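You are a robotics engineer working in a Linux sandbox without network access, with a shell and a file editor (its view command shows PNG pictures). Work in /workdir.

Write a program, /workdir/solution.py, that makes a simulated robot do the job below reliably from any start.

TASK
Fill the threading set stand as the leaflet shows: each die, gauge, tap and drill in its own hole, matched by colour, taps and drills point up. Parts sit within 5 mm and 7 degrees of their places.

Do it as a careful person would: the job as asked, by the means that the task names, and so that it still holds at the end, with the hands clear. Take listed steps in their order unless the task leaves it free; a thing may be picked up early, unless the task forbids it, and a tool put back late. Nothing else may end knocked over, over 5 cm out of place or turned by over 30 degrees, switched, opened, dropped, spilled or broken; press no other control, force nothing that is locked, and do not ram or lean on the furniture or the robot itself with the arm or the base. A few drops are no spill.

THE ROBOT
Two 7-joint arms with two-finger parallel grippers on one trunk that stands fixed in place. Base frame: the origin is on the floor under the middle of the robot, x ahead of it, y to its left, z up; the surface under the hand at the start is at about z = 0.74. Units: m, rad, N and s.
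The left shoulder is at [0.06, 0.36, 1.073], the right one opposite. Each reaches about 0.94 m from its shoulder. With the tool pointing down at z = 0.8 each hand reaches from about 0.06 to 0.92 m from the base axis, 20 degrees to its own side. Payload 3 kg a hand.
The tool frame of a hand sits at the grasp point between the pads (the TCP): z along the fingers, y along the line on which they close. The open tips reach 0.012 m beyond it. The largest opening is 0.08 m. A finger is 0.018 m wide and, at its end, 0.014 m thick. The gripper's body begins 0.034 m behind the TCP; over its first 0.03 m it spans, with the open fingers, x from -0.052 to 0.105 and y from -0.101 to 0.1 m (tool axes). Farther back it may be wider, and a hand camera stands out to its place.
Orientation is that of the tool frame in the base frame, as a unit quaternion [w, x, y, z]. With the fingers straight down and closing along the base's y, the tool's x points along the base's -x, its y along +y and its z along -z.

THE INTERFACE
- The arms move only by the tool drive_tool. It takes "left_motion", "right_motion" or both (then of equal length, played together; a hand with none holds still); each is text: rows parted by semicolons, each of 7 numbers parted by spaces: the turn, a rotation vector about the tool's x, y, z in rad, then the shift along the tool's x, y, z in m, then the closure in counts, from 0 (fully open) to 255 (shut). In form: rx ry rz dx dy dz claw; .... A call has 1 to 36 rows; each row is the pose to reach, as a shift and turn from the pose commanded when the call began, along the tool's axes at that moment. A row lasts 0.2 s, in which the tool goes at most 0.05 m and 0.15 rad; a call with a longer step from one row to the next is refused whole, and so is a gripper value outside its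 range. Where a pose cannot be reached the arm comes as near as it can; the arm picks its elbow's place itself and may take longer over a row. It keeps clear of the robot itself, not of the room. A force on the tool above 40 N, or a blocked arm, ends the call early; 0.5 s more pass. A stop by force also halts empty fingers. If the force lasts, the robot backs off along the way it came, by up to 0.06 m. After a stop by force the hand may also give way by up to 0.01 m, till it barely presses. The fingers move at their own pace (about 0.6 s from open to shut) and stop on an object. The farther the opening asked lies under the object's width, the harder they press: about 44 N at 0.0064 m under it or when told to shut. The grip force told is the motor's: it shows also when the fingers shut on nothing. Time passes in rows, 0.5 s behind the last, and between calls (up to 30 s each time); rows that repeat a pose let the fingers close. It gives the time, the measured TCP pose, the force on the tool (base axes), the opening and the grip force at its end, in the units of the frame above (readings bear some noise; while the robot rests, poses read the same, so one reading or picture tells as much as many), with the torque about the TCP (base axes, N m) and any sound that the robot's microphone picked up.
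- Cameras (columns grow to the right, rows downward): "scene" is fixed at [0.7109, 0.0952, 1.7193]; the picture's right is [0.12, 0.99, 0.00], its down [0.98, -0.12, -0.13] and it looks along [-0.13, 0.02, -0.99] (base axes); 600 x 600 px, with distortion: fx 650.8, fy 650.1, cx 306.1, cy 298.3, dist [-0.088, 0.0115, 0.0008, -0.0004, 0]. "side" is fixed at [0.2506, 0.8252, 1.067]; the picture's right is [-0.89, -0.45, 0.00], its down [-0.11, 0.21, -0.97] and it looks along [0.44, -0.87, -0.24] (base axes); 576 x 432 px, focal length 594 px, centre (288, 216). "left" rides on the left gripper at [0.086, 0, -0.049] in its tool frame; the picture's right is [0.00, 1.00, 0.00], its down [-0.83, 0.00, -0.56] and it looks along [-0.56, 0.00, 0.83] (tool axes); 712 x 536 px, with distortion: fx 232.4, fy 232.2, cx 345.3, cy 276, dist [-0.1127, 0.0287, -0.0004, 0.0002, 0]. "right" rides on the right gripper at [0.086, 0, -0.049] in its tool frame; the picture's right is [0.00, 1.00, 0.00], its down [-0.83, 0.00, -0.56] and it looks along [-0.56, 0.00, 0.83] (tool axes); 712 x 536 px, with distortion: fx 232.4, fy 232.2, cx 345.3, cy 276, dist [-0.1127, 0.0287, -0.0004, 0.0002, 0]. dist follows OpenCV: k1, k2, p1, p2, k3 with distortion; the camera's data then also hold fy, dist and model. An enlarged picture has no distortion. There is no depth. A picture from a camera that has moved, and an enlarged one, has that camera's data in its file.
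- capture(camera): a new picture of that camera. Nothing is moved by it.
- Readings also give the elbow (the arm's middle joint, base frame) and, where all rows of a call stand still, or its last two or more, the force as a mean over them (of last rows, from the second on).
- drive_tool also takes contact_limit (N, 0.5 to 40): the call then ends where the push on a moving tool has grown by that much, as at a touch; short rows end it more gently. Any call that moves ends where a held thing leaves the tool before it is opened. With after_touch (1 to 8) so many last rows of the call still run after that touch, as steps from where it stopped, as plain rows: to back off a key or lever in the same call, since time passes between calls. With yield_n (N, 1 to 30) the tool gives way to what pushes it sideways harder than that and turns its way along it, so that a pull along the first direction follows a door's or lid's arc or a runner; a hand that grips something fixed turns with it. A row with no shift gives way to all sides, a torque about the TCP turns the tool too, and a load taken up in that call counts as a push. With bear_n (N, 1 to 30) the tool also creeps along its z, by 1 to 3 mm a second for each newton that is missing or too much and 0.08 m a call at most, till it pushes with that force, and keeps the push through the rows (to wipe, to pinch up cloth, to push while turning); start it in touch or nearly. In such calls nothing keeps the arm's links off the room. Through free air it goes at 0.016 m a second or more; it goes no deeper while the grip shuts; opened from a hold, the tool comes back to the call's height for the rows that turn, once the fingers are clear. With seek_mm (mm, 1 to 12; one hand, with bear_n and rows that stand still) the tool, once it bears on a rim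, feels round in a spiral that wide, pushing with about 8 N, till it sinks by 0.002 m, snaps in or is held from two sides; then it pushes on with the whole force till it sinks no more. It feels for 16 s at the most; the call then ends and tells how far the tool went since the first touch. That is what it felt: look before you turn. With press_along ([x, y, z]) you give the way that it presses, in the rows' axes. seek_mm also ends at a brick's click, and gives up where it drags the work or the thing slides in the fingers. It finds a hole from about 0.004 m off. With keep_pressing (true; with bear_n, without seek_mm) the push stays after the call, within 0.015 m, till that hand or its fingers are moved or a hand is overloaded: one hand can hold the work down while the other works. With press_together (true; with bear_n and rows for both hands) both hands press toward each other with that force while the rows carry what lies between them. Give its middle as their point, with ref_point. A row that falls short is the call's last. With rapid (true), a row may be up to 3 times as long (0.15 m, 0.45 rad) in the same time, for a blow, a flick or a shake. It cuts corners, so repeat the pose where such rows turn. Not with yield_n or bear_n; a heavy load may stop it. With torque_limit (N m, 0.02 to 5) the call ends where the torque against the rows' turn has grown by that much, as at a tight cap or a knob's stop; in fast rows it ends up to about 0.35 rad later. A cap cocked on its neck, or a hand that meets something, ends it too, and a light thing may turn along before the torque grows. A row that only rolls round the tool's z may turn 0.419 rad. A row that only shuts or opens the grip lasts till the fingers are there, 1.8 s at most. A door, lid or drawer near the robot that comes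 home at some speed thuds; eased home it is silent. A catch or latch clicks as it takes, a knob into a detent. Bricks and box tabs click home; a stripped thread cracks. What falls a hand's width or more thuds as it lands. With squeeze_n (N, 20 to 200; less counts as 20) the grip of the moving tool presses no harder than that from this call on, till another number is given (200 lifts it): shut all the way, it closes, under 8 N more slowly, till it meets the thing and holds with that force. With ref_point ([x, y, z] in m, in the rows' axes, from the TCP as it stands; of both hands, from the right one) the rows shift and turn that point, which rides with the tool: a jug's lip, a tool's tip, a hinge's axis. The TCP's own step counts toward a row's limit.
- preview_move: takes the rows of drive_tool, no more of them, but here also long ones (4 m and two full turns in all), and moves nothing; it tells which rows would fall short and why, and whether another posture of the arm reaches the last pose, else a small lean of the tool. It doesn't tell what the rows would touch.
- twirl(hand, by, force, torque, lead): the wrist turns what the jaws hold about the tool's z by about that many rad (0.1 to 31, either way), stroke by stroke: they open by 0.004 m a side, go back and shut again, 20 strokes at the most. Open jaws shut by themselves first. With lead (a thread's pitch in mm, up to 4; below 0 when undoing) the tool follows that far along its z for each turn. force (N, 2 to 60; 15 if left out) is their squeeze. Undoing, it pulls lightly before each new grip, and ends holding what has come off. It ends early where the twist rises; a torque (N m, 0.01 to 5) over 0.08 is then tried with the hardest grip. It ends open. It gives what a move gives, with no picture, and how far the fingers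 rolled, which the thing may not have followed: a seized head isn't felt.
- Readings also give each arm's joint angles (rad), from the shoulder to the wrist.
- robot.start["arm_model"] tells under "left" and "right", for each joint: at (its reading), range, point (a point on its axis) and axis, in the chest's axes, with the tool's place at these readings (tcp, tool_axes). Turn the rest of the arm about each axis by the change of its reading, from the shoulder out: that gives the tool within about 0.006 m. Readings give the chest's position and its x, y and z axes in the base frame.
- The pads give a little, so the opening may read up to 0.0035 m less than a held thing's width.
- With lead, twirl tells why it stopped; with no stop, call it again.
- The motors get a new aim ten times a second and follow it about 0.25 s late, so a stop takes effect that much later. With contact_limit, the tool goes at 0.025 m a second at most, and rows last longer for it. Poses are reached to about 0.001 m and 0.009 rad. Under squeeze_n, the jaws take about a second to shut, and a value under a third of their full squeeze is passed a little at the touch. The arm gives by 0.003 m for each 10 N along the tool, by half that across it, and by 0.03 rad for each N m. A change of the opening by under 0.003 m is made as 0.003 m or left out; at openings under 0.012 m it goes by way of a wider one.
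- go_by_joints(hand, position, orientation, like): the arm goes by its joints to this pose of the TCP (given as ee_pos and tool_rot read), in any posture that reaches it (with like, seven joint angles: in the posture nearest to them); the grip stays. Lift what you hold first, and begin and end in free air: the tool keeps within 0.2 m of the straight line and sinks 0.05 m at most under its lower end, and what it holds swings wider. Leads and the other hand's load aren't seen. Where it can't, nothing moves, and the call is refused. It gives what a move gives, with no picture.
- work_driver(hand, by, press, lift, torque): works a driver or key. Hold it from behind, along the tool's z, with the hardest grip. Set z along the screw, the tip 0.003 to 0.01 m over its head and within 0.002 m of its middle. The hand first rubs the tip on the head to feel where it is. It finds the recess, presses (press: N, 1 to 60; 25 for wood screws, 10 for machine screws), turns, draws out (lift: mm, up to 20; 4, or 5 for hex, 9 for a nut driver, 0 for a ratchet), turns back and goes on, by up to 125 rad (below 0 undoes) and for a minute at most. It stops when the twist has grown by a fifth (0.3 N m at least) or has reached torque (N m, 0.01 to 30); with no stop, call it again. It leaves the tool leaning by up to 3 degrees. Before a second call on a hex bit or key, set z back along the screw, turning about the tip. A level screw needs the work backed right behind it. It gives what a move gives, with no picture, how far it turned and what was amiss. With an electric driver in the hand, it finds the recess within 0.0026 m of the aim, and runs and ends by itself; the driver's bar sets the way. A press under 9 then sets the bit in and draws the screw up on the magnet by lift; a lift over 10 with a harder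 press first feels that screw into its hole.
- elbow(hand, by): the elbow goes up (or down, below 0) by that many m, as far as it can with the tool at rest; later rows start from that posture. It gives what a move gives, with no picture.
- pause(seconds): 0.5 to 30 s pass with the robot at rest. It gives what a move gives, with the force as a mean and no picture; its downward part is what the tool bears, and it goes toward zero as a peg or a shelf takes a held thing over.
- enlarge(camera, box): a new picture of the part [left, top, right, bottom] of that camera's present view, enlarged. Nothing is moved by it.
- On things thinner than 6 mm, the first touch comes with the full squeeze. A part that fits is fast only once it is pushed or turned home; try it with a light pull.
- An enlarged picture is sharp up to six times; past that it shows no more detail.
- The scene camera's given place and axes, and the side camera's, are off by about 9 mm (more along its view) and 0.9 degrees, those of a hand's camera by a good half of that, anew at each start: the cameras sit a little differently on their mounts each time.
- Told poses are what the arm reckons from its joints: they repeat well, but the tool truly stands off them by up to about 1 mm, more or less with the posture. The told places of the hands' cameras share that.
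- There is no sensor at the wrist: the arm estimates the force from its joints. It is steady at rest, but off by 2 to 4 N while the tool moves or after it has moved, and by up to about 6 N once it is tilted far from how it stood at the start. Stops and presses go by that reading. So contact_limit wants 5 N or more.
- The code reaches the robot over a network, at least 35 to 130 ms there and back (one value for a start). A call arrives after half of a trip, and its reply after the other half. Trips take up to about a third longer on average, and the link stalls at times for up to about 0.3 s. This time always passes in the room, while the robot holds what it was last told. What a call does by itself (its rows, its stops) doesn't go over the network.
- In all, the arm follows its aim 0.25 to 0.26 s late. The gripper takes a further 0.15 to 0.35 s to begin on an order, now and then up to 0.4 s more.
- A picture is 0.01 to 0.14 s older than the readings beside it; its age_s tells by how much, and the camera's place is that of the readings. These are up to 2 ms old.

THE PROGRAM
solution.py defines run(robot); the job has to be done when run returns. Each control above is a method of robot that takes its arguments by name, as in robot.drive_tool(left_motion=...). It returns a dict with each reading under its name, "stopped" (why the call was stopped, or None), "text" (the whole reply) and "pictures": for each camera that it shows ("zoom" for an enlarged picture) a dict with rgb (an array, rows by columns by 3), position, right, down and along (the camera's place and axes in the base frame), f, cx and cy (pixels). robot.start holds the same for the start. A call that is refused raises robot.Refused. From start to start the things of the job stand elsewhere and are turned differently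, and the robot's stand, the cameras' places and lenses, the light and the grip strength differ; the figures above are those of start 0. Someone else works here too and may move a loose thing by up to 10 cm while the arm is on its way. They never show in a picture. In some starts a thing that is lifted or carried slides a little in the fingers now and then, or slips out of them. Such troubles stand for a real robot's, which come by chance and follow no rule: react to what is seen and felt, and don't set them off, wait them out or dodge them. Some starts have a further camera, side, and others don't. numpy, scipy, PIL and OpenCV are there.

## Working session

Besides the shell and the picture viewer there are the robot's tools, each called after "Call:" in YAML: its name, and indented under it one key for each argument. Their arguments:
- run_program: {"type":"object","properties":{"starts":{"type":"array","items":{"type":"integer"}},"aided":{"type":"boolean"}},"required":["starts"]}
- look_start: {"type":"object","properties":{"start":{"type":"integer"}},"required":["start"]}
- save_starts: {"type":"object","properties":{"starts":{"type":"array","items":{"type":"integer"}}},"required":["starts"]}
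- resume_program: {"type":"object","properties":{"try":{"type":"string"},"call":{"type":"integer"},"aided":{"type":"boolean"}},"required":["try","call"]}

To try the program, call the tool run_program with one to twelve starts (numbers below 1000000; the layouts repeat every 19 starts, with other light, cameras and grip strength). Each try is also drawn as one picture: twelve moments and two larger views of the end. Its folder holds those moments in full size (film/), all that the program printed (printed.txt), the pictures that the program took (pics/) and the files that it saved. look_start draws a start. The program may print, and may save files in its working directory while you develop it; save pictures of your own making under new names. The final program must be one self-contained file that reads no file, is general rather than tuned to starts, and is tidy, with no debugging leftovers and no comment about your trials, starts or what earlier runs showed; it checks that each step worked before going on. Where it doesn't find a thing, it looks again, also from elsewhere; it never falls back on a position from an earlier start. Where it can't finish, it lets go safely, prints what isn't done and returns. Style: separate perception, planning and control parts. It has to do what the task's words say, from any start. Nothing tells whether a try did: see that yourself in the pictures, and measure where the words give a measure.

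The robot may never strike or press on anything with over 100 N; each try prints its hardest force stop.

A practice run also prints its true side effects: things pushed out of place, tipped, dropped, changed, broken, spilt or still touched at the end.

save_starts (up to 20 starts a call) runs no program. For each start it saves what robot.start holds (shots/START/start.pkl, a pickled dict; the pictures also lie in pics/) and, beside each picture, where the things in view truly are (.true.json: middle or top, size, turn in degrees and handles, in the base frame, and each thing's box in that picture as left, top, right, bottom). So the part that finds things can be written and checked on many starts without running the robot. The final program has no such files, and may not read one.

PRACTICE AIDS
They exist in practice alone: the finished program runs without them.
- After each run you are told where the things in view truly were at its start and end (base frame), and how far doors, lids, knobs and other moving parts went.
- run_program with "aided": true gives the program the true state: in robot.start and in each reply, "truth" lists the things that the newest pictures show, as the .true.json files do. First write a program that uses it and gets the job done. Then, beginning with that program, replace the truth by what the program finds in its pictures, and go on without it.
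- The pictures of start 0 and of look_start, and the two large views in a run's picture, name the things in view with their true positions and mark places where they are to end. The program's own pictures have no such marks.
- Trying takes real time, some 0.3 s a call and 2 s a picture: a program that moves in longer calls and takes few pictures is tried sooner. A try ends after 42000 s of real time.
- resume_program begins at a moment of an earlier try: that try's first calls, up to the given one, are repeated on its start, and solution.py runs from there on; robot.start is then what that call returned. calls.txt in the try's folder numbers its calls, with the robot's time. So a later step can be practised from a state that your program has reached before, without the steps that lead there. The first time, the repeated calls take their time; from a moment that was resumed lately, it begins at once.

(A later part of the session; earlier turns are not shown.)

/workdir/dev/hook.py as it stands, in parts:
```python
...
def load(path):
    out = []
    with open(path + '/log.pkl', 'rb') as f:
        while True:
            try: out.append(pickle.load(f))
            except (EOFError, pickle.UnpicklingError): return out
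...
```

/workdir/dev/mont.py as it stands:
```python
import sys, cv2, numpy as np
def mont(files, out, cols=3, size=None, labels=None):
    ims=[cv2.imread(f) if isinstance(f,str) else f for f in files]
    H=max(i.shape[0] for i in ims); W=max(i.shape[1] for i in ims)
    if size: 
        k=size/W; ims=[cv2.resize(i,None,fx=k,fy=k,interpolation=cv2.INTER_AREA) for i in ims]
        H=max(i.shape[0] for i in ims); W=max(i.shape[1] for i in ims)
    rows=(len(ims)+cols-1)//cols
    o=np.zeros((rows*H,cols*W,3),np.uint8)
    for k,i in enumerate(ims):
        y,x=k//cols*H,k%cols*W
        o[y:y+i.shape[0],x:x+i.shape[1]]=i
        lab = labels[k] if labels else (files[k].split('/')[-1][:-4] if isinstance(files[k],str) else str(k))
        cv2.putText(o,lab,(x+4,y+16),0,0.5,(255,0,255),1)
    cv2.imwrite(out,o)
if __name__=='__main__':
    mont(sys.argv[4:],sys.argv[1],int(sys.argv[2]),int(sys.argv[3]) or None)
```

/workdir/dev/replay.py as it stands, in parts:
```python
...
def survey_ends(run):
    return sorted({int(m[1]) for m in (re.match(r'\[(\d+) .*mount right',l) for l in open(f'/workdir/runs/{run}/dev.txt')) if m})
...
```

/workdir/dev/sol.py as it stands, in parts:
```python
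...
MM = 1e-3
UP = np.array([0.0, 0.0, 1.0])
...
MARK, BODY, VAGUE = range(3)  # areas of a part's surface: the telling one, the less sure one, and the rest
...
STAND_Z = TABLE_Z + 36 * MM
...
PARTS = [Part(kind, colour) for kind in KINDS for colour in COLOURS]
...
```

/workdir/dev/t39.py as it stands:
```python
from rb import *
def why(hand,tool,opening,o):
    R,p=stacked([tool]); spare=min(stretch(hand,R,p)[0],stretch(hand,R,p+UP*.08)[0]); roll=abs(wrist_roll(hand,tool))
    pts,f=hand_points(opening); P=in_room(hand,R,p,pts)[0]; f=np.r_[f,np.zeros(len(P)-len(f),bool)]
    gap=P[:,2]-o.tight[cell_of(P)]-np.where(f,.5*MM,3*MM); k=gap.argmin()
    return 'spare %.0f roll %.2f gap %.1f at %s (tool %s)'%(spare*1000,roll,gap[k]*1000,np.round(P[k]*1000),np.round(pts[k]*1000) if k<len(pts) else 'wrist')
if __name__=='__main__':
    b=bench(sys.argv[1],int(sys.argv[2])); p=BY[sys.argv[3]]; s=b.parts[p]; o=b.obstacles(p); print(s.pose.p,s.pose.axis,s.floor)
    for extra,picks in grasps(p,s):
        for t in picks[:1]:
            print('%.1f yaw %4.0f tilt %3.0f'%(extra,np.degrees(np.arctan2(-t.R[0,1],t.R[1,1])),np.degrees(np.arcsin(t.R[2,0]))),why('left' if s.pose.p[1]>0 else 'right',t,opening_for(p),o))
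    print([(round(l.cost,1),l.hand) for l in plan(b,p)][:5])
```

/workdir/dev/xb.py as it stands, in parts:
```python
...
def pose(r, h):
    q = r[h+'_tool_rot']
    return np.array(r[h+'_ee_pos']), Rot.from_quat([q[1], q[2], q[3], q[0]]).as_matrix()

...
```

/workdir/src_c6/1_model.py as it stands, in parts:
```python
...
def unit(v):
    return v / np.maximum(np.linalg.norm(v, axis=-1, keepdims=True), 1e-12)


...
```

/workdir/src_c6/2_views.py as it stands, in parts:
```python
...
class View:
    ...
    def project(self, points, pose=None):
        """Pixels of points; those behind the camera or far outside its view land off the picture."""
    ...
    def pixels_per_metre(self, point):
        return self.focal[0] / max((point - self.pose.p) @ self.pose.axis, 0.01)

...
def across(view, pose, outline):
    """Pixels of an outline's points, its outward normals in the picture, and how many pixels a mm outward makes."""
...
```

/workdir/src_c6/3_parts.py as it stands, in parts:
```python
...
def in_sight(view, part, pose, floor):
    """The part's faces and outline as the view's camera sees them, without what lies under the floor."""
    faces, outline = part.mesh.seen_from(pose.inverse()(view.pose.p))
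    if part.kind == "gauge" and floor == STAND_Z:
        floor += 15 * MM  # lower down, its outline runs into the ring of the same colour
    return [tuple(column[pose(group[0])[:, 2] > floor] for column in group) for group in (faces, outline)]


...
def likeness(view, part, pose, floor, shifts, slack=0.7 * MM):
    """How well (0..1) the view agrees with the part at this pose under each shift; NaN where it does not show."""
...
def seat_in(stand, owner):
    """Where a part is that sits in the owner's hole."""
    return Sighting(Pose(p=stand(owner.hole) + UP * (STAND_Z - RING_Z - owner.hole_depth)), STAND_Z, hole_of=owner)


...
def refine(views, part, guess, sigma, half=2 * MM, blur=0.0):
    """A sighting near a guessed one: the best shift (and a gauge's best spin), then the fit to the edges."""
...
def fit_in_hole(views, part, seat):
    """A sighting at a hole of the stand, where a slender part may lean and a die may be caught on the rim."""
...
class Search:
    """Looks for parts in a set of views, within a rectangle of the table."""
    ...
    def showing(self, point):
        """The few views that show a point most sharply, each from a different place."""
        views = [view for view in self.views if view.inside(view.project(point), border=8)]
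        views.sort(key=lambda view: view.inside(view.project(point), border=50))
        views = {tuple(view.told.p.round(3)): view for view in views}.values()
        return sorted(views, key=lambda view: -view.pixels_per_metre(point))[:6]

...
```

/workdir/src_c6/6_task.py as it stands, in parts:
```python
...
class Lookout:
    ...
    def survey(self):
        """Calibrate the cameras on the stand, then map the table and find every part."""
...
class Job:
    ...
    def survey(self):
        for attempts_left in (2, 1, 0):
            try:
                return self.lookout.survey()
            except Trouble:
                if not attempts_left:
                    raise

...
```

```bash
cd /workdir/dev && python t39.py 018_start3 3 "red tap"; grep -E "NO WAY|TROUBLE|found|  at|leg " ../runs/018_start11/dev.txt | cut -c1-150 | tail -32
```

```text
[0.82 0.29 0.77] [ 0.52  0.86 -0.01] 0.0
1.0 yaw   59 tilt   0 spare 14 roll 1.85 gap 1.3 at [841. 340. 768.] (tool [-7. 12. 13.])
1.1 yaw   59 tilt   0 spare 20 roll 1.87 gap 1.5 at [834. 329. 768.] (tool [-7. 12. 13.])
1.1 yaw   59 tilt   0 spare 7 roll 1.84 gap -0.3 at [848. 352. 766.] (tool [-7. 12. 13.])
1.3 yaw   59 tilt   0 spare 27 roll 1.88 gap -11.2 at [793. 228. 826.] (tool [ 87.  -5. -45.])
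1.3 yaw   59 tilt   0 spare 1 roll 1.82 gap -0.4 at [855. 363. 766.] (tool [-7. 12. 13.])
1.0 yaw -121 tilt   0 spare 14 roll 1.29 gap 1.3 at [854. 316. 768.] (tool [-7. 12. 13.])
1.1 yaw -121 tilt   0 spare 20 roll 1.27 gap 1.5 at [847. 305. 768.] (tool [-7. 12. 13.])
1.1 yaw -121 tilt   0 spare 7 roll 1.30 gap -0.3 at [861. 328. 766.] (tool [-7. 12. 13.])
1.3 yaw -121 tilt   0 spare 27 roll 1.26 gap 1.6 at [840. 294. 768.] (tool [-7. 12. 13.])
1.3 yaw -121 tilt   0 spare 1 roll 1.32 gap -0.4 at [868. 339. 766.] (tool [-7. 12. 13.])
1.0 yaw   59 tilt  45 spare -93 roll 1.83 gap -25.0 at [991. 371. 835.] (tool [ -23. -101. -100.])
1.0 yaw   59 tilt  45 spare -87 roll 1.84 gap -12.9 at [986. 362. 835.] (tool [ -23. -101. -100.])
1.4 yaw   59 tilt  38 spare -77 roll 1.83 gap -12.9 at [970. 336. 803.] (tool [ -23. -101.  -46.])
1.4 yaw   59 tilt  38 spare -71 roll 1.84 gap -4.9 at [965. 328. 803.] (tool [ -23. -101.  -46.])
1.8 yaw   59 tilt  30 spare -59 roll 1.83 gap -2.5 at [969. 333. 809.] (tool [ -23. -101.  -46.])
1.8 yaw   59 tilt  30 spare -53 roll 1.84 gap -0.3 at [845. 346. 766.] (tool [-7. 12. 13.])
[]
[307 323s] leg blue gauge right 1.3 tilt -10 
[311 327s] leg blue gauge right 1.4 tilt 0 
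[343 367s] leg red gauge right 0.6 tilt 10 
[375 412s] leg green tap right 1.1 tilt 20 
[407 445s] leg yellow tap right 3.2 tilt -30 
[453 499s] leg blue tap left 1.9 tilt -20 
[485 535s] leg red tap left 2.8 tilt -30 
[520 578s] leg blue drill right 2.5 tilt -30 
[552 614s] leg red drill right 1.5 tilt -20 
[587 654s] leg green drill left 5.3 tilt -50 
[590 657s] TROUBLE green drill it is not where it was seen
[669 720s] found 0.87 0.91* 0.91* 0.88* 0.97* 0.64* 0.81* 0.82 0.67* 0.63* 0.64* 0.66* 0.84 0.70* 0.68* 0.83
[669 720s]   at green gauge [727.15 -58.14 782.42] [ 0.68 -0.73  0.06] 0.0
[669 721s] NO WAY yellow die
[669 722s] NO WAY green gauge
[672 729s] leg green drill left 5.3 tilt -50 
[703 776s] TROUBLE green drill the stand is not where it was
[782 841s] found 0.90 0.91* 0.91* 0.89* 0.97* 0.63* 0.81* 0.87 0.65* 0.65* 0.66* 0.67* 0.84 0.70* 0.66* 0.70
[791 856s] found 0.90 0.91* 0.91* 0.89* 0.97* 0.63* 0.81* 0.87 0.65* 0.65* 0.66* 0.67* 0.84 0.70* 0.66* 0.86
[791 856s]   at green drill [ 838.73 -115.09  779.25] [0.93 0.28 0.24] 0.0
[791 857s] NO WAY green drill
[794 863s] leg yellow drill left 1.9 tilt -30 
[825 900s] NO WAY yellow die
[825 902s] NO WAY green gauge
[825 903s] NO WAY green drill
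[904 968s] found 0.91* 0.91* 0.91* 0.87* 0.93* 0.66* 0.81* 0.88 0.63* 0.65* 0.65* 0.67* 0.77* 0.68* 0.65* 0.81
[904 970s] NO WAY green gauge
[904 971s] NO WAY green drill
[981 1036s] found 0.92* 0.90* 0.91* 0.88* 0.94* 0.67* 0.80* 0.92 0.63* 0.67* 0.66* 0.69* 0.73* 0.71* 0.69* 0.80
[981 1038s] NO WAY green gauge
[981 1039s] NO WAY green drill
[1059 1100s] found 0.88 0.91* 0.90* 0.89* 0.98* 0.63* 0.81* 0.88 0.64* 0.65* 0.66* 0.67* 0.75* 0.68* 0.67* 0.80
```

```bash
cd /workdir/dev && cat > t40.py <<'E'
"""die seat hypotheses in surveys"""
from rb import *
for run,ks in (('018_start18',(1,2)),('018_start11',(1,2,5)),('013_start1',(2,3,4))):
    L=hook.load('/workdir/runs/'+run)
    for k in ks:
        try: St,V,cal,miss,leaf=survey(L,survey_ends(run)[k])
        except Exception as e: print(run,k,'skip',e); continue
        S=Search(V,St.p[:2]-.1,St.p[:2]+.1,St,leaf)
        for p in PARTS[:4]:
            seat=seat_in(St,p); views=S.showing(seat.pose(UP*p.paint_height))
            seen=fit_in_hole(views,p,seat)
            if seen.score<.5: continue
            flat=refine(views,p,seat,[.5*MM,.5*MM,.1*MM,.02,.02],blur=.3*MM)
            free=refine(views,p,seat,[2*MM,2*MM,2*MM,.15,.15],blur=.3*MM)
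            f=lambda s:'%.2f lean %.1f off %s'%(s.score,np.degrees(s.pose.lean),(s.pose(UP*.0025)-seat.pose(UP*.0025))*1000)
            print(run,k,p.name,len(views),'*' if seen.hole_of else 'NOT',f(seen),'| flat',f(flat),'| free',f(free),flush=True)
E
python t40.py
```

```text
018_start18 1 blue die 6 NOT 0.86 lean 9.1 off [1.03 0.15 2.15] | flat 0.85 lean 2.8 off [ 0.74 -0.26  0.06] | free 0.84 lean 4.2 off [ 0.96 -0.23  0.19]
018_start18 2 yellow die 6 * 0.86 lean 2.3 off [1.01 0.41 0.22] | flat 0.86 lean 2.3 off [1.01 0.41 0.22] | free 0.86 lean 3.9 off [0.98 0.4  0.81]
018_start18 2 blue die 6 NOT 0.87 lean 8.5 off [0.86 0.07 2.16] | flat 0.88 lean 2.3 off [ 0.61 -0.14  0.01] | free 0.89 lean 3.5 off [ 0.79 -0.11  0.06]
018_start18 2 green die 6 * 0.91 lean 2.3 off [ 1.16 -0.02 -0.15] | flat 0.91 lean 2.3 off [ 1.16 -0.02 -0.15] | free 0.91 lean 2.8 off [ 1.4  -0.07 -0.57]
018_start11 1 yellow die 6 NOT 0.88 lean 5.9 off [0.34 0.53 2.  ] | flat 0.91 lean 2.2 off [0.8  0.31 0.21] | free 0.90 lean 3.9 off [0.76 0.24 0.94]
018_start11 1 blue die 6 * 0.91 lean 1.9 off [ 0.51 -0.49  0.02] | flat 0.91 lean 1.9 off [ 0.5  -0.52  0.02] | free 0.91 lean 3.0 off [ 0.64 -0.41  0.12]
018_start11 1 red die 6 * 0.90 lean 2.5 off [-0.36  0.21 -0.02] | flat 0.90 lean 2.5 off [-0.36  0.21 -0.02] | free 0.90 lean 3.3 off [-0.19  0.19 -0.09]
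018_start11 1 green die 6 * 0.89 lean 1.8 off [-0.32 -0.29 -0.06] | flat 0.89 lean 1.8 off [-0.32 -0.29 -0.06] | free 0.87 lean 2.2 off [-0.13 -0.28 -0.28]
018_start11 2 yellow die 6 NOT 0.90 lean 5.3 off [0.4  0.52 1.94] | flat 0.91 lean 1.9 off [0.85 0.3  0.25] | free 0.90 lean 3.5 off [0.8  0.29 0.98]
018_start11 2 blue die 6 * 0.90 lean 2.2 off [ 0.59 -0.48  0.03] | flat 0.91 lean 2.0 off [ 0.56 -0.49  0.03] | free 0.90 lean 3.4 off [ 0.75 -0.42  0.11]
018_start11 2 red die 6 * 0.91 lean 2.4 off [-0.35  0.2  -0.06] | flat 0.91 lean 2.4 off [-0.35  0.2  -0.06] | free 0.90 lean 3.1 off [-0.15  0.18 -0.26]
018_start11 2 green die 6 * 0.90 lean 1.7 off [-0.35 -0.27 -0.07] | flat 0.90 lean 1.7 off [-0.35 -0.27 -0.07] | free 0.89 lean 2.4 off [-0.08 -0.26 -0.2 ]
018_start11 5 yellow die 6 NOT 0.88 lean 5.2 off [0.35 0.55 1.95] | flat 0.90 lean 1.8 off [0.8  0.33 0.26] | free 0.89 lean 3.2 off [0.72 0.31 1.  ]
018_start11 5 blue die 6 * 0.91 lean 1.8 off [ 0.49 -0.55  0.02] | flat 0.91 lean 1.8 off [ 0.49 -0.55  0.02] | free 0.91 lean 3.0 off [ 0.64 -0.47  0.11]
018_start11 5 red die 6 * 0.90 lean 2.5 off [-0.34  0.16 -0.06] | flat 0.91 lean 2.4 off [-0.37  0.16 -0.05] | free 0.90 lean 3.2 off [-0.17  0.14 -0.2 ]
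018_start11 5 green die 6 * 0.88 lean 1.9 off [-0.28 -0.28 -0.05] | flat 0.88 lean 1.9 off [-0.28 -0.28 -0.05] | free 0.88 lean 2.3 off [-0.11 -0.28 -0.18]
013_start1 2 yellow die 6 * 0.80 lean 2.2 off [ 0.69 -0.11  0.14] | flat 0.80 lean 2.2 off [ 0.69 -0.11  0.14] | free 0.78 lean 3.6 off [ 0.55 -0.13  0.68]
013_start1 2 green die 6 * 0.86 lean 2.2 off [ 0.73  0.75 -0.01] | flat 0.86 lean 2.2 off [ 0.73  0.75 -0.01] | free 0.86 lean 2.5 off [ 0.8   0.8  -0.03]
013_start1 3 yellow die 6 * 0.80 lean 2.1 off [ 0.67 -0.22  0.15] | flat 0.80 lean 2.1 off [ 0.67 -0.22  0.15] | free 0.79 lean 3.5 off [ 0.5  -0.22  0.77]
013_start1 3 blue die 6 * 0.89 lean 2.3 off [ 0.44 -0.71  0.04] | flat 0.89 lean 2.3 off [ 0.44 -0.71  0.04] | free 0.88 lean 3.3 off [ 0.55 -0.72  0.19]
013_start1 3 green die 6 * 0.88 lean 2.1 off [0.62 0.64 0.06] | flat 0.88 lean 2.1 off [0.62 0.64 0.06] | free 0.88 lean 2.5 off [0.67 0.66 0.16]
013_start1 4 yellow die 6 * 0.82 lean 1.8 off [ 0.63 -0.15  0.15] | flat 0.82 lean 1.8 off [ 0.63 -0.15  0.15] | free 0.80 lean 3.4 off [ 0.51 -0.16  0.76]
013_start1 4 blue die 6 * 0.87 lean 2.3 off [ 0.49 -0.68  0.  ] | flat 0.87 lean 2.3 off [ 0.49 -0.68  0.  ] | free 0.87 lean 3.6 off [ 0.71 -0.59  0.01]
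013_start1 4 red die 6 * 0.90 lean 2.1 off [ 0.2   0.29 -0.06] | flat 0.90 lean 2.1 off [ 0.2   0.29 -0.06] | free 0.90 lean 2.6 off [ 0.34  0.27 -0.2 ]
013_start1 4 green die 6 * 0.88 lean 2.3 off [ 0.75  0.7  -0.01] | flat 0.88 lean 2.3 off [ 0.75  0.7  -0.01] | free 0.88 lean 2.7 off [ 0.84  0.78 -0.02]
```

```bash
cd /workdir/dev && cat > t41.py <<'E'
from rb import *
from dv import draw
from mont import mont
ims=[]
for run,k,p in (('018_start18',1,PARTS[1]),('018_start11',2,PARTS[0])):
    L=hook.load('/workdir/runs/'+run)
    St,V,cal,miss,leaf=survey(L,survey_ends(run)[k])
    S=Search(V,St.p[:2]-.1,St.p[:2]+.1,St,leaf)
    seat=seat_in(St,p); views=S.showing(seat.pose(UP*p.paint_height))
    seen=fit_in_hole(views,p,seat); flat=refine(views,p,seat,[.5*MM,.5*MM,.1*MM,.02,.02],blur=.3*MM)
    for s in (flat,seen):
        print(np.array([likeness(v,p,s.pose,STAND_Z,np.zeros((1,3)))[0] for v in views]), s.pose.axis)
        for v in views:
            c=v.project(seat.pose(UP*.005)); r=v.pixels_per_metre(seat.pose.p)*.024; z=150/r
            im=cv2.warpAffine(v.rgb[:,:,::-1].copy(),np.array([[z,0,150-z*c[0]],[0,z,150-z*c[1]]]),(300,300),flags=cv2.INTER_CUBIC)
            f,o=in_sight(v,p,s.pose,STAND_Z); px,n,_=across(v,s.pose,o)
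            for q,kk in zip(px,o[3]): cv2.circle(im,tuple(np.int32(((q-c)*z+150)*16)),14,(255,0,255) if kk==MARK else (0,255,0),-1,cv2.LINE_AA,4)
            ims.append(im)
    print([np.round(unit(v.pose.p-seat.pose.p),2) for v in views],[round(v.pixels_per_metre(seat.pose.p)/1000,1) for v in views])
mont(ims,'/workdir/v/a.png',6,None,['']*len(ims))
E
python t41.py
```

```text
[0.83 0.82 0.72 0.9  0.8  0.76] [-0.05 -0.    1.  ]
[0.85 0.85 0.61 0.9  0.62 0.43] [-0.16 -0.02  0.99]
[array([-0.35,  0.19,  0.92]), array([-0.35,  0.19,  0.92]), array([-0.29, -0.5 ,  0.82]), array([-0.22,  0.24,  0.95]), array([-0.59,  0.39,  0.71]), array([-0.52, -0.58,  0.63])] [np.float64(1.8), np.float64(1.8), np.float64(1.6), np.float64(1.6), np.float64(1.6), np.float64(1.6)]
[0.92 0.89 0.8  0.92 0.87 0.74] [-0.03 -0.    1.  ]
[0.9  0.88 0.79 0.92 0.72 0.73] [-0.04 -0.08  1.  ]
[array([-0.28,  0.06,  0.96]), array([-0.25, -0.11,  0.96]), array([-0.58,  0.29,  0.76]), array([-0.19,  0.17,  0.97]), array([-0.1 , -0.54,  0.84]), array([-0.45, -0.65,  0.61])] [np.float64(2.0), np.float64(1.9), np.float64(1.8), np.float64(1.7), np.float64(1.7), np.float64(1.6)]
```

View /workdir/v/a.png

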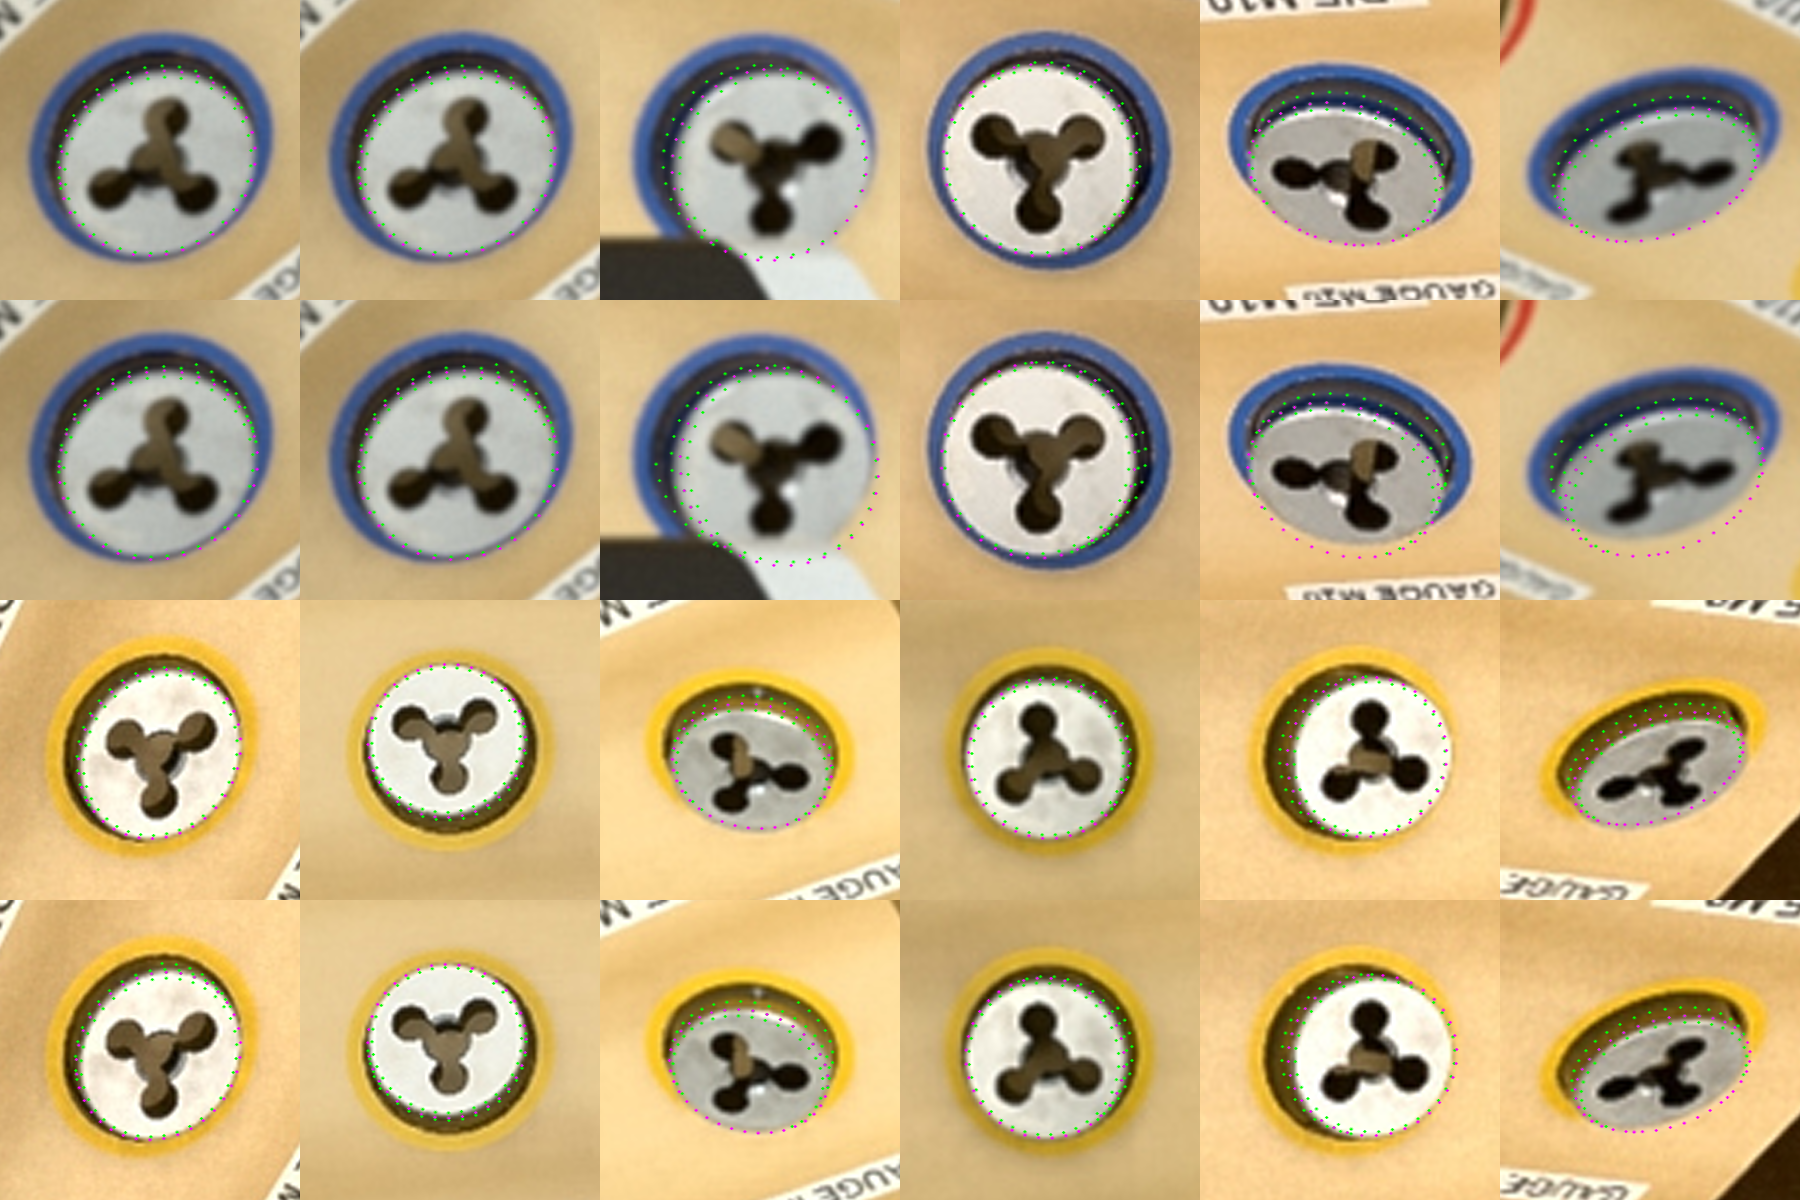

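```bash
cd /workdir && grep -E "^\[(6[7-9][0-9]|7[0-4][0-9]) " runs/018_start18/dev.txt | cut -c1-170; echo; grep -E "^\[(109|1[1-9][0-9]|2[0-2][0-9]) " runs/018_start3/dev.txt | cut -c1-150 | head -30
```

```text
[670 731s] placed 0.8 [ 0.35 -0.42  0.01 -7.88 -2.17]
[670 731s] NO WAY blue die
[670 731s] NO WAY red die
[671 741s] leg blue drill right 11.1 tilt -30 VIA red drill
[675 746s] hover 0.77 [ 0.9  -0.83 -0.01  0.04 -0.08  0.  ]
[680 750s] grasp 0.0085 0.82 [ 0.22  0.38 -0.08  3.52 -0.26  0.  ]
[685 755s] high (0.71 0.72 0.9) WIDE 0.77 SLID [  16.76    0.79   -7.42    9.79 -182.34    2.03]
[686 757s] STOPPED right [ -1.05  -1.08  -0.19  27.01 -61.71   4.31] None
[691 762s] high (0.82 0.85 1.1) SLID [-9.99 -0.92  7.67 -8.   95.69  0.  ]
[695 764s] high (0.79 0.79 0.9) SLID [-3.17 -0.31  1.81 -3.48 36.76  0.  ]
[699 767s]   off [  4.7   -2.43 -13.15] lean [-21.85 -49.32] (0.78 0.81 0.3) 9 0.5 [-0.52  0.13  7.05]
[703 770s]   off [-0.4  -0.58 -7.24] lean [-3.91  2.01] (0.76 0.77 0.3) 9 0.5 [-0.49  0.08  6.55]
[707 773s]   off [ 0.05  0.31 -4.  ] lean [-4.15  1.5 ] (0.75 0.76 0.3) 9 0.5 [-0.52  0.06  6.88]
[709 775s] sunk blue drill 0.6 [ 1.1 -1.2  0. ]
[713 778s]   off [-0.27  0.32 -5.57] lean [ 0.06 -0.03] (0.74 0.75 0.5) 9 0.5 [-0.5   0.03  6.47]
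[717 780s]   off [ 0.66  0.09 -3.86] lean [-2.71 -1.32] (0.75 0.76 0.5) 9 0.5 [-0.69  0.05  8.46]
[719 782s] sunk blue drill 0.8 [ 0.2 -2.3 -0.3]
[723 785s]   off [ 0.09  0.61 -6.17] lean [ 0.72 -0.34] (0.75 0.77 0.5) 9 0.5 [-0.51  0.04  6.36]
[727 788s]   off [ 0.46 -0.71 -3.49] lean [-1.96 -4.17] (0.75 0.78 0.8) 9 0.5 [-0.97  0.04 11.25]
[729 790s] sunk blue drill 0.7 [ 0.4 -1.9  0.1]
[733 793s]   off [ 0.7  -0.05 -6.9 ] lean [-1.44 -2.8 ] (0.75 0.75 0.6) 9 0.5 [-0.85  0.03  9.95]
[737 796s]   off [ 0.34 -0.01 -2.98] lean [ -9.13 -16.33] (0.76 0.78 0.8) SLID 9 0.5 [-1.96  0.44 25.21]
[739 799s] sunk blue drill 21.9 [ 0.4 -1.6 -0.1]
[740 801s] TROUBLE blue drill the arm was stopped on its way

[109 119s] leg green die left 1.4 tilt 20 
[112 122s] hover 0.77 [-0.16  0.27  0.13 -0.21  0.5  -0.  ]
[117 127s] grasp 0.0439 0.86 [-0.03 -0.52  0.16  0.26 -5.9   0.  ]
[121 133s] high (0.95 0.95 0.3) [ 0.21 -0.01 -0.22 -2.   -6.77 -0.  ]
[124 136s]   off [  0.42   1.08 -11.39] lean [-0.64 -1.67] (0.94 0.94 0.2) 5 0.0 [-0.01 -0.1  -3.25]
[127 139s]   off [-0.12  0.49 -7.41] lean [-2.39 -0.54] (0.94 0.94 0.2) 5 0.4 [-0.16 -0.08 -1.09]
[130 141s] RINGS 3 [-0.03  0.48  0.35  0.55 -0.96  1.65]
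[133 145s] stand_in left 6
[135 147s] stand_in scene 5
[138 151s] STAND MOVED [-0.15  0.16  0.    0.    0.   -0.07]
[141 154s] high (0.92 0.91 0.1) [ 0.05  0.09 -0.09  0.93 -2.57  0.  ]
[144 157s]   off [  0.58   0.87 -11.86] lean [-1.84 -1.74] (0.92 0.92 0.1) 5 0.1 [ 0.01 -0.1  -2.47]
[147 160s]   off [ 0.29  0.4  -6.73] lean [-2.32 -1.15] (0.95 0.95 0.1) 5 0.4 [-0.1  -0.04 -1.89]
[150 163s] RINGS 3 [ 0.14  0.2   0.22  0.85 -1.02  1.72]
[153 166s] stand_in left 6
[155 169s] stand_in scene 5
[158 173s] STAND MOVED [-0.32 -0.08  0.    0.    0.   -0.36]
[161 176s] high (0.93 0.93 0.2) [ 0.06 -0.05 -0.16 -2.56 -4.04  0.  ]
[164 179s]   off [  1.15   0.95 -11.75] lean [-1.07 -0.96] (0.94 0.94 0.1) 5 0.1 [ 0.02 -0.03 -2.59]
[167 181s]   off [ 0.09  0.25 -7.  ] lean [-1.3  -0.68] (0.94 0.94 0.1) 5 0.2 [ 0.   -0.05 -2.44]
[170 184s] RINGS 3 [ 0.03  0.2   0.23  1.94 -1.77  1.75]
[173 188s] stand_in left 6
[175 191s] stand_in scene 5
[178 195s] STAND MOVED [-0.1  -0.12  0.    0.    0.   -0.1 ]
[181 198s] high (0.91 0.91 0.1) [ 0.1   0.04 -0.07  1.94 -5.22 -0.  ]
[184 201s]   off [  0.62   1.14 -11.25] lean [-0.8  -1.84] (0.93 0.94 0.1) 5 0.4 [ 0.03 -0.08 -3.33]
[187 203s]   off [-0.07  0.5  -7.6 ] lean [-2.11 -0.23] (0.93 0.93 0.2) 5 0.2 [-0.08 -0.06 -1.26]
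[190 206s] RINGS 3 [ 0.09  0.38  0.02  1.46 -1.39  1.37]
[193 209s] stand_in left 6
[195 212s] stand_in scene 5
```

```bash
cd /workdir && sed -n '738,742p' runs/018_start18/replies.txt | cut -c1-330; sed -n '685,687p' runs/018_start18/replies.txt | cut -c1-330; cd dev; python - <<'E'
import hook
L=hook.load('/workdir/runs/018_start18')
for n in (739,740,686): print(L[n][1],'\n',L[n][2].get('text',L[n][2])[:700] if 'text' in L[n][2] else L[n][2],'\n')
E
```

```text
738 drive_tool {'right_motion': 2} '745.7 [0.85, -0.1364, 0.864] [-0.2, -2.1, -0.8] 0.0085 ' 
739 drive_tool {'right_motion': 8, 'contact_limit': 7.0} "748.1 [0.8506, -0.1363, 0.8407] [0.4, -1.6, -0.1] 0.0085 stopped in row 8 (right hand): the force on the tool changed by as much as was asked; the commanded pose now lies on the row's line, as far along as the tool got" 
740 drive_tool {'right_motion': 1} '749.3 [0.8506, -0.1363, 0.8405] [-0.3, -1.5, -0.6] 0.0165 ' 
741 drive_tool {'right_motion': 5} '750.9 [0.8506, -0.1368, 0.9553] [-0.8, -1.3, 0.1] 0.0165 ' 
742 drive_tool {'right_motion': 19} '755.3 [0.3486, -0.5495, 1.0803] [-0.6, -1.2, -0.3] 0.0165 ' 
685 enlarge {'camera': 'right', 'box': [301, 157, 419, 246]} '5.74 times; it has an f, cx and cy of its own' 
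686 drive_tool {'right_motion': 6} '717.5 [0.8555, 0.0198, 0.9051] [0.0, -1.7, 0.0] 0.0085 ' 
687 drive_tool {'right_motion': 5} '719.1 [0.8539, 0.0193, 0.935] [-0.7, -1.5, 0.2] 0.0085 ' 
{'right_motion': '0.000000 0.000000 0.000000 0.001825 0.000019 0.003431 255;0.000000 0.000000 0.000000 0.003649 0.000039 0.006862 255;0.000000 0.000000 0.000000 0.005474 0.000058 0.010294 255;0.000000 0.000000 0.000000 0.007298 0.000078 0.013725 255;0.000000 0.000000 0.000000 0.009123 0.000097 0.017156 255;0.000000 0.000000 0.000000 0.010948 0.000116 0.020587 255;0.000000 0.000000 0.000000 0.012772 0.000136 0.024018 255;0.000000 0.000000 0.000000 0.014597 0.000155 0.027449 255', 'contact_limit': 7.0} 
 time_s: 748.1
left_ee_pos: [0.35, 0.55, 1.0807]
left_tool_rot: [-0.001, -0.001, 1.0, -0.001]
left_wrist_force: [-0.6, 0.6, -1.1]
left_wrist_torque: [-0.21, -0.05, 0.11]
left_opening: 0.0196
left_gripper_force: 0.0
left_joint angles: [-0.585, -0.642, 0.005, 2.651, 0.003, 1.136, -0.581]
left_elbow: [-0.043, 0.2909, 1.3751]
right_ee_pos: [0.8506, -0.1363, 0.8407]
right_tool_rot: [0.234, 0.213, 0.947, -0.052]
right_wrist_force: [0.4, -1.6, -0.1]
right_wrist_torque: [0.07, -0.17, 0.21]
right_opening: 0.0085
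right_gripper_force: 39.9
right_joint angles: [0.414, 1.031, -0.155, 1.183, -0.361, 0.618, 1.063]
right_elbow: [0.3519, -0.2461, 1.1649]
right joints allow a turn about the tool's z of: [1.396 

{'right_motion': '0.000000 0.000000 0.000000 0.000000 0.000000 0.000000 202'} 
 time_s: 749.3
left_ee_pos: [0.35, 0.55, 1.0807]
left_tool_rot: [-0.001, -0.001, 1.0, -0.001]
left_wrist_force: [-0.6, 0.6, -1.1]
left_mean force: [-0.6, 0.58, -1.1]
left_wrist_torque: [-0.21, -0.05, 0.11]
left_opening: 0.0196
left_gripper_force: 0.1
left_joint angles: [-0.585, -0.642, 0.005, 2.651, 0.003, 1.136, -0.581]
left_elbow: [-0.043, 0.2909, 1.3751]
right_ee_pos: [0.8506, -0.1363, 0.8405]
right_tool_rot: [0.234, 0.213, 0.947, -0.052]
right_wrist_force: [-0.3, -1.5, -0.6]
right_mean force: [-0.11, -1.52, -0.38]
right_wrist_torque: [0.07, -0.11, 0.2]
right_opening: 0.0165
right_gripper_force: 0.1
right_joint angles: [0.414, 1.031, -0.155, 1.183, -0.361, 0.618, 1.063]
right_elbow: [0.351 

{'right_motion': '0.000000 0.000000 0.000000 -0.002403 -0.000017 -0.004168 255;0.000000 0.000000 0.000000 -0.004401 -0.000030 -0.007633 255;0.005174 0.090583 -0.001373 -0.005597 -0.000044 -0.006943 255;0.008868 0.156214 -0.002340 -0.006464 -0.000054 -0.006443 255;0.010273 0.181172 -0.002708 -0.006794 -0.000058 -0.006253 255;0.010273 0.181172 -0.002708 -0.006794 -0.000058 -0.006253 255'} 
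 time_s: 717.5
left_ee_pos: [0.35, 0.55, 1.0806]
left_tool_rot: [-0.001, -0.001, 1.0, -0.001]
left_wrist_force: [-0.8, 0.3, -1.6]
left_wrist_torque: [0.0, -0.11, 0.0]
left_opening: 0.0196
left_gripper_force: 0.0
left_joint angles: [-0.585, -0.642, 0.005, 2.651, 0.003, 1.136, -0.581]
left_elbow: [-0.043, 0.2909, 1.3751]
right_ee_pos: [0.8555, 0.0198, 0.9051]
right_tool_rot: [0.2, -0.214, 0.955, 0.036]
right_wrist_force: [0.0, -1.7, 0.0]
right_wrist_torque: [0.16, 0.01, 0.11]
right_opening: 0.0085
right_gripper_force: 40.6
right_joint angles: [0.386, 1.3, 0.195, 0.538, -0.241, 0.908, 0.068]
right_elbow: [0.356, -0.2221, 1.0802]
right hand out of reach, approached as far as the arm can: row 5 (r 
```

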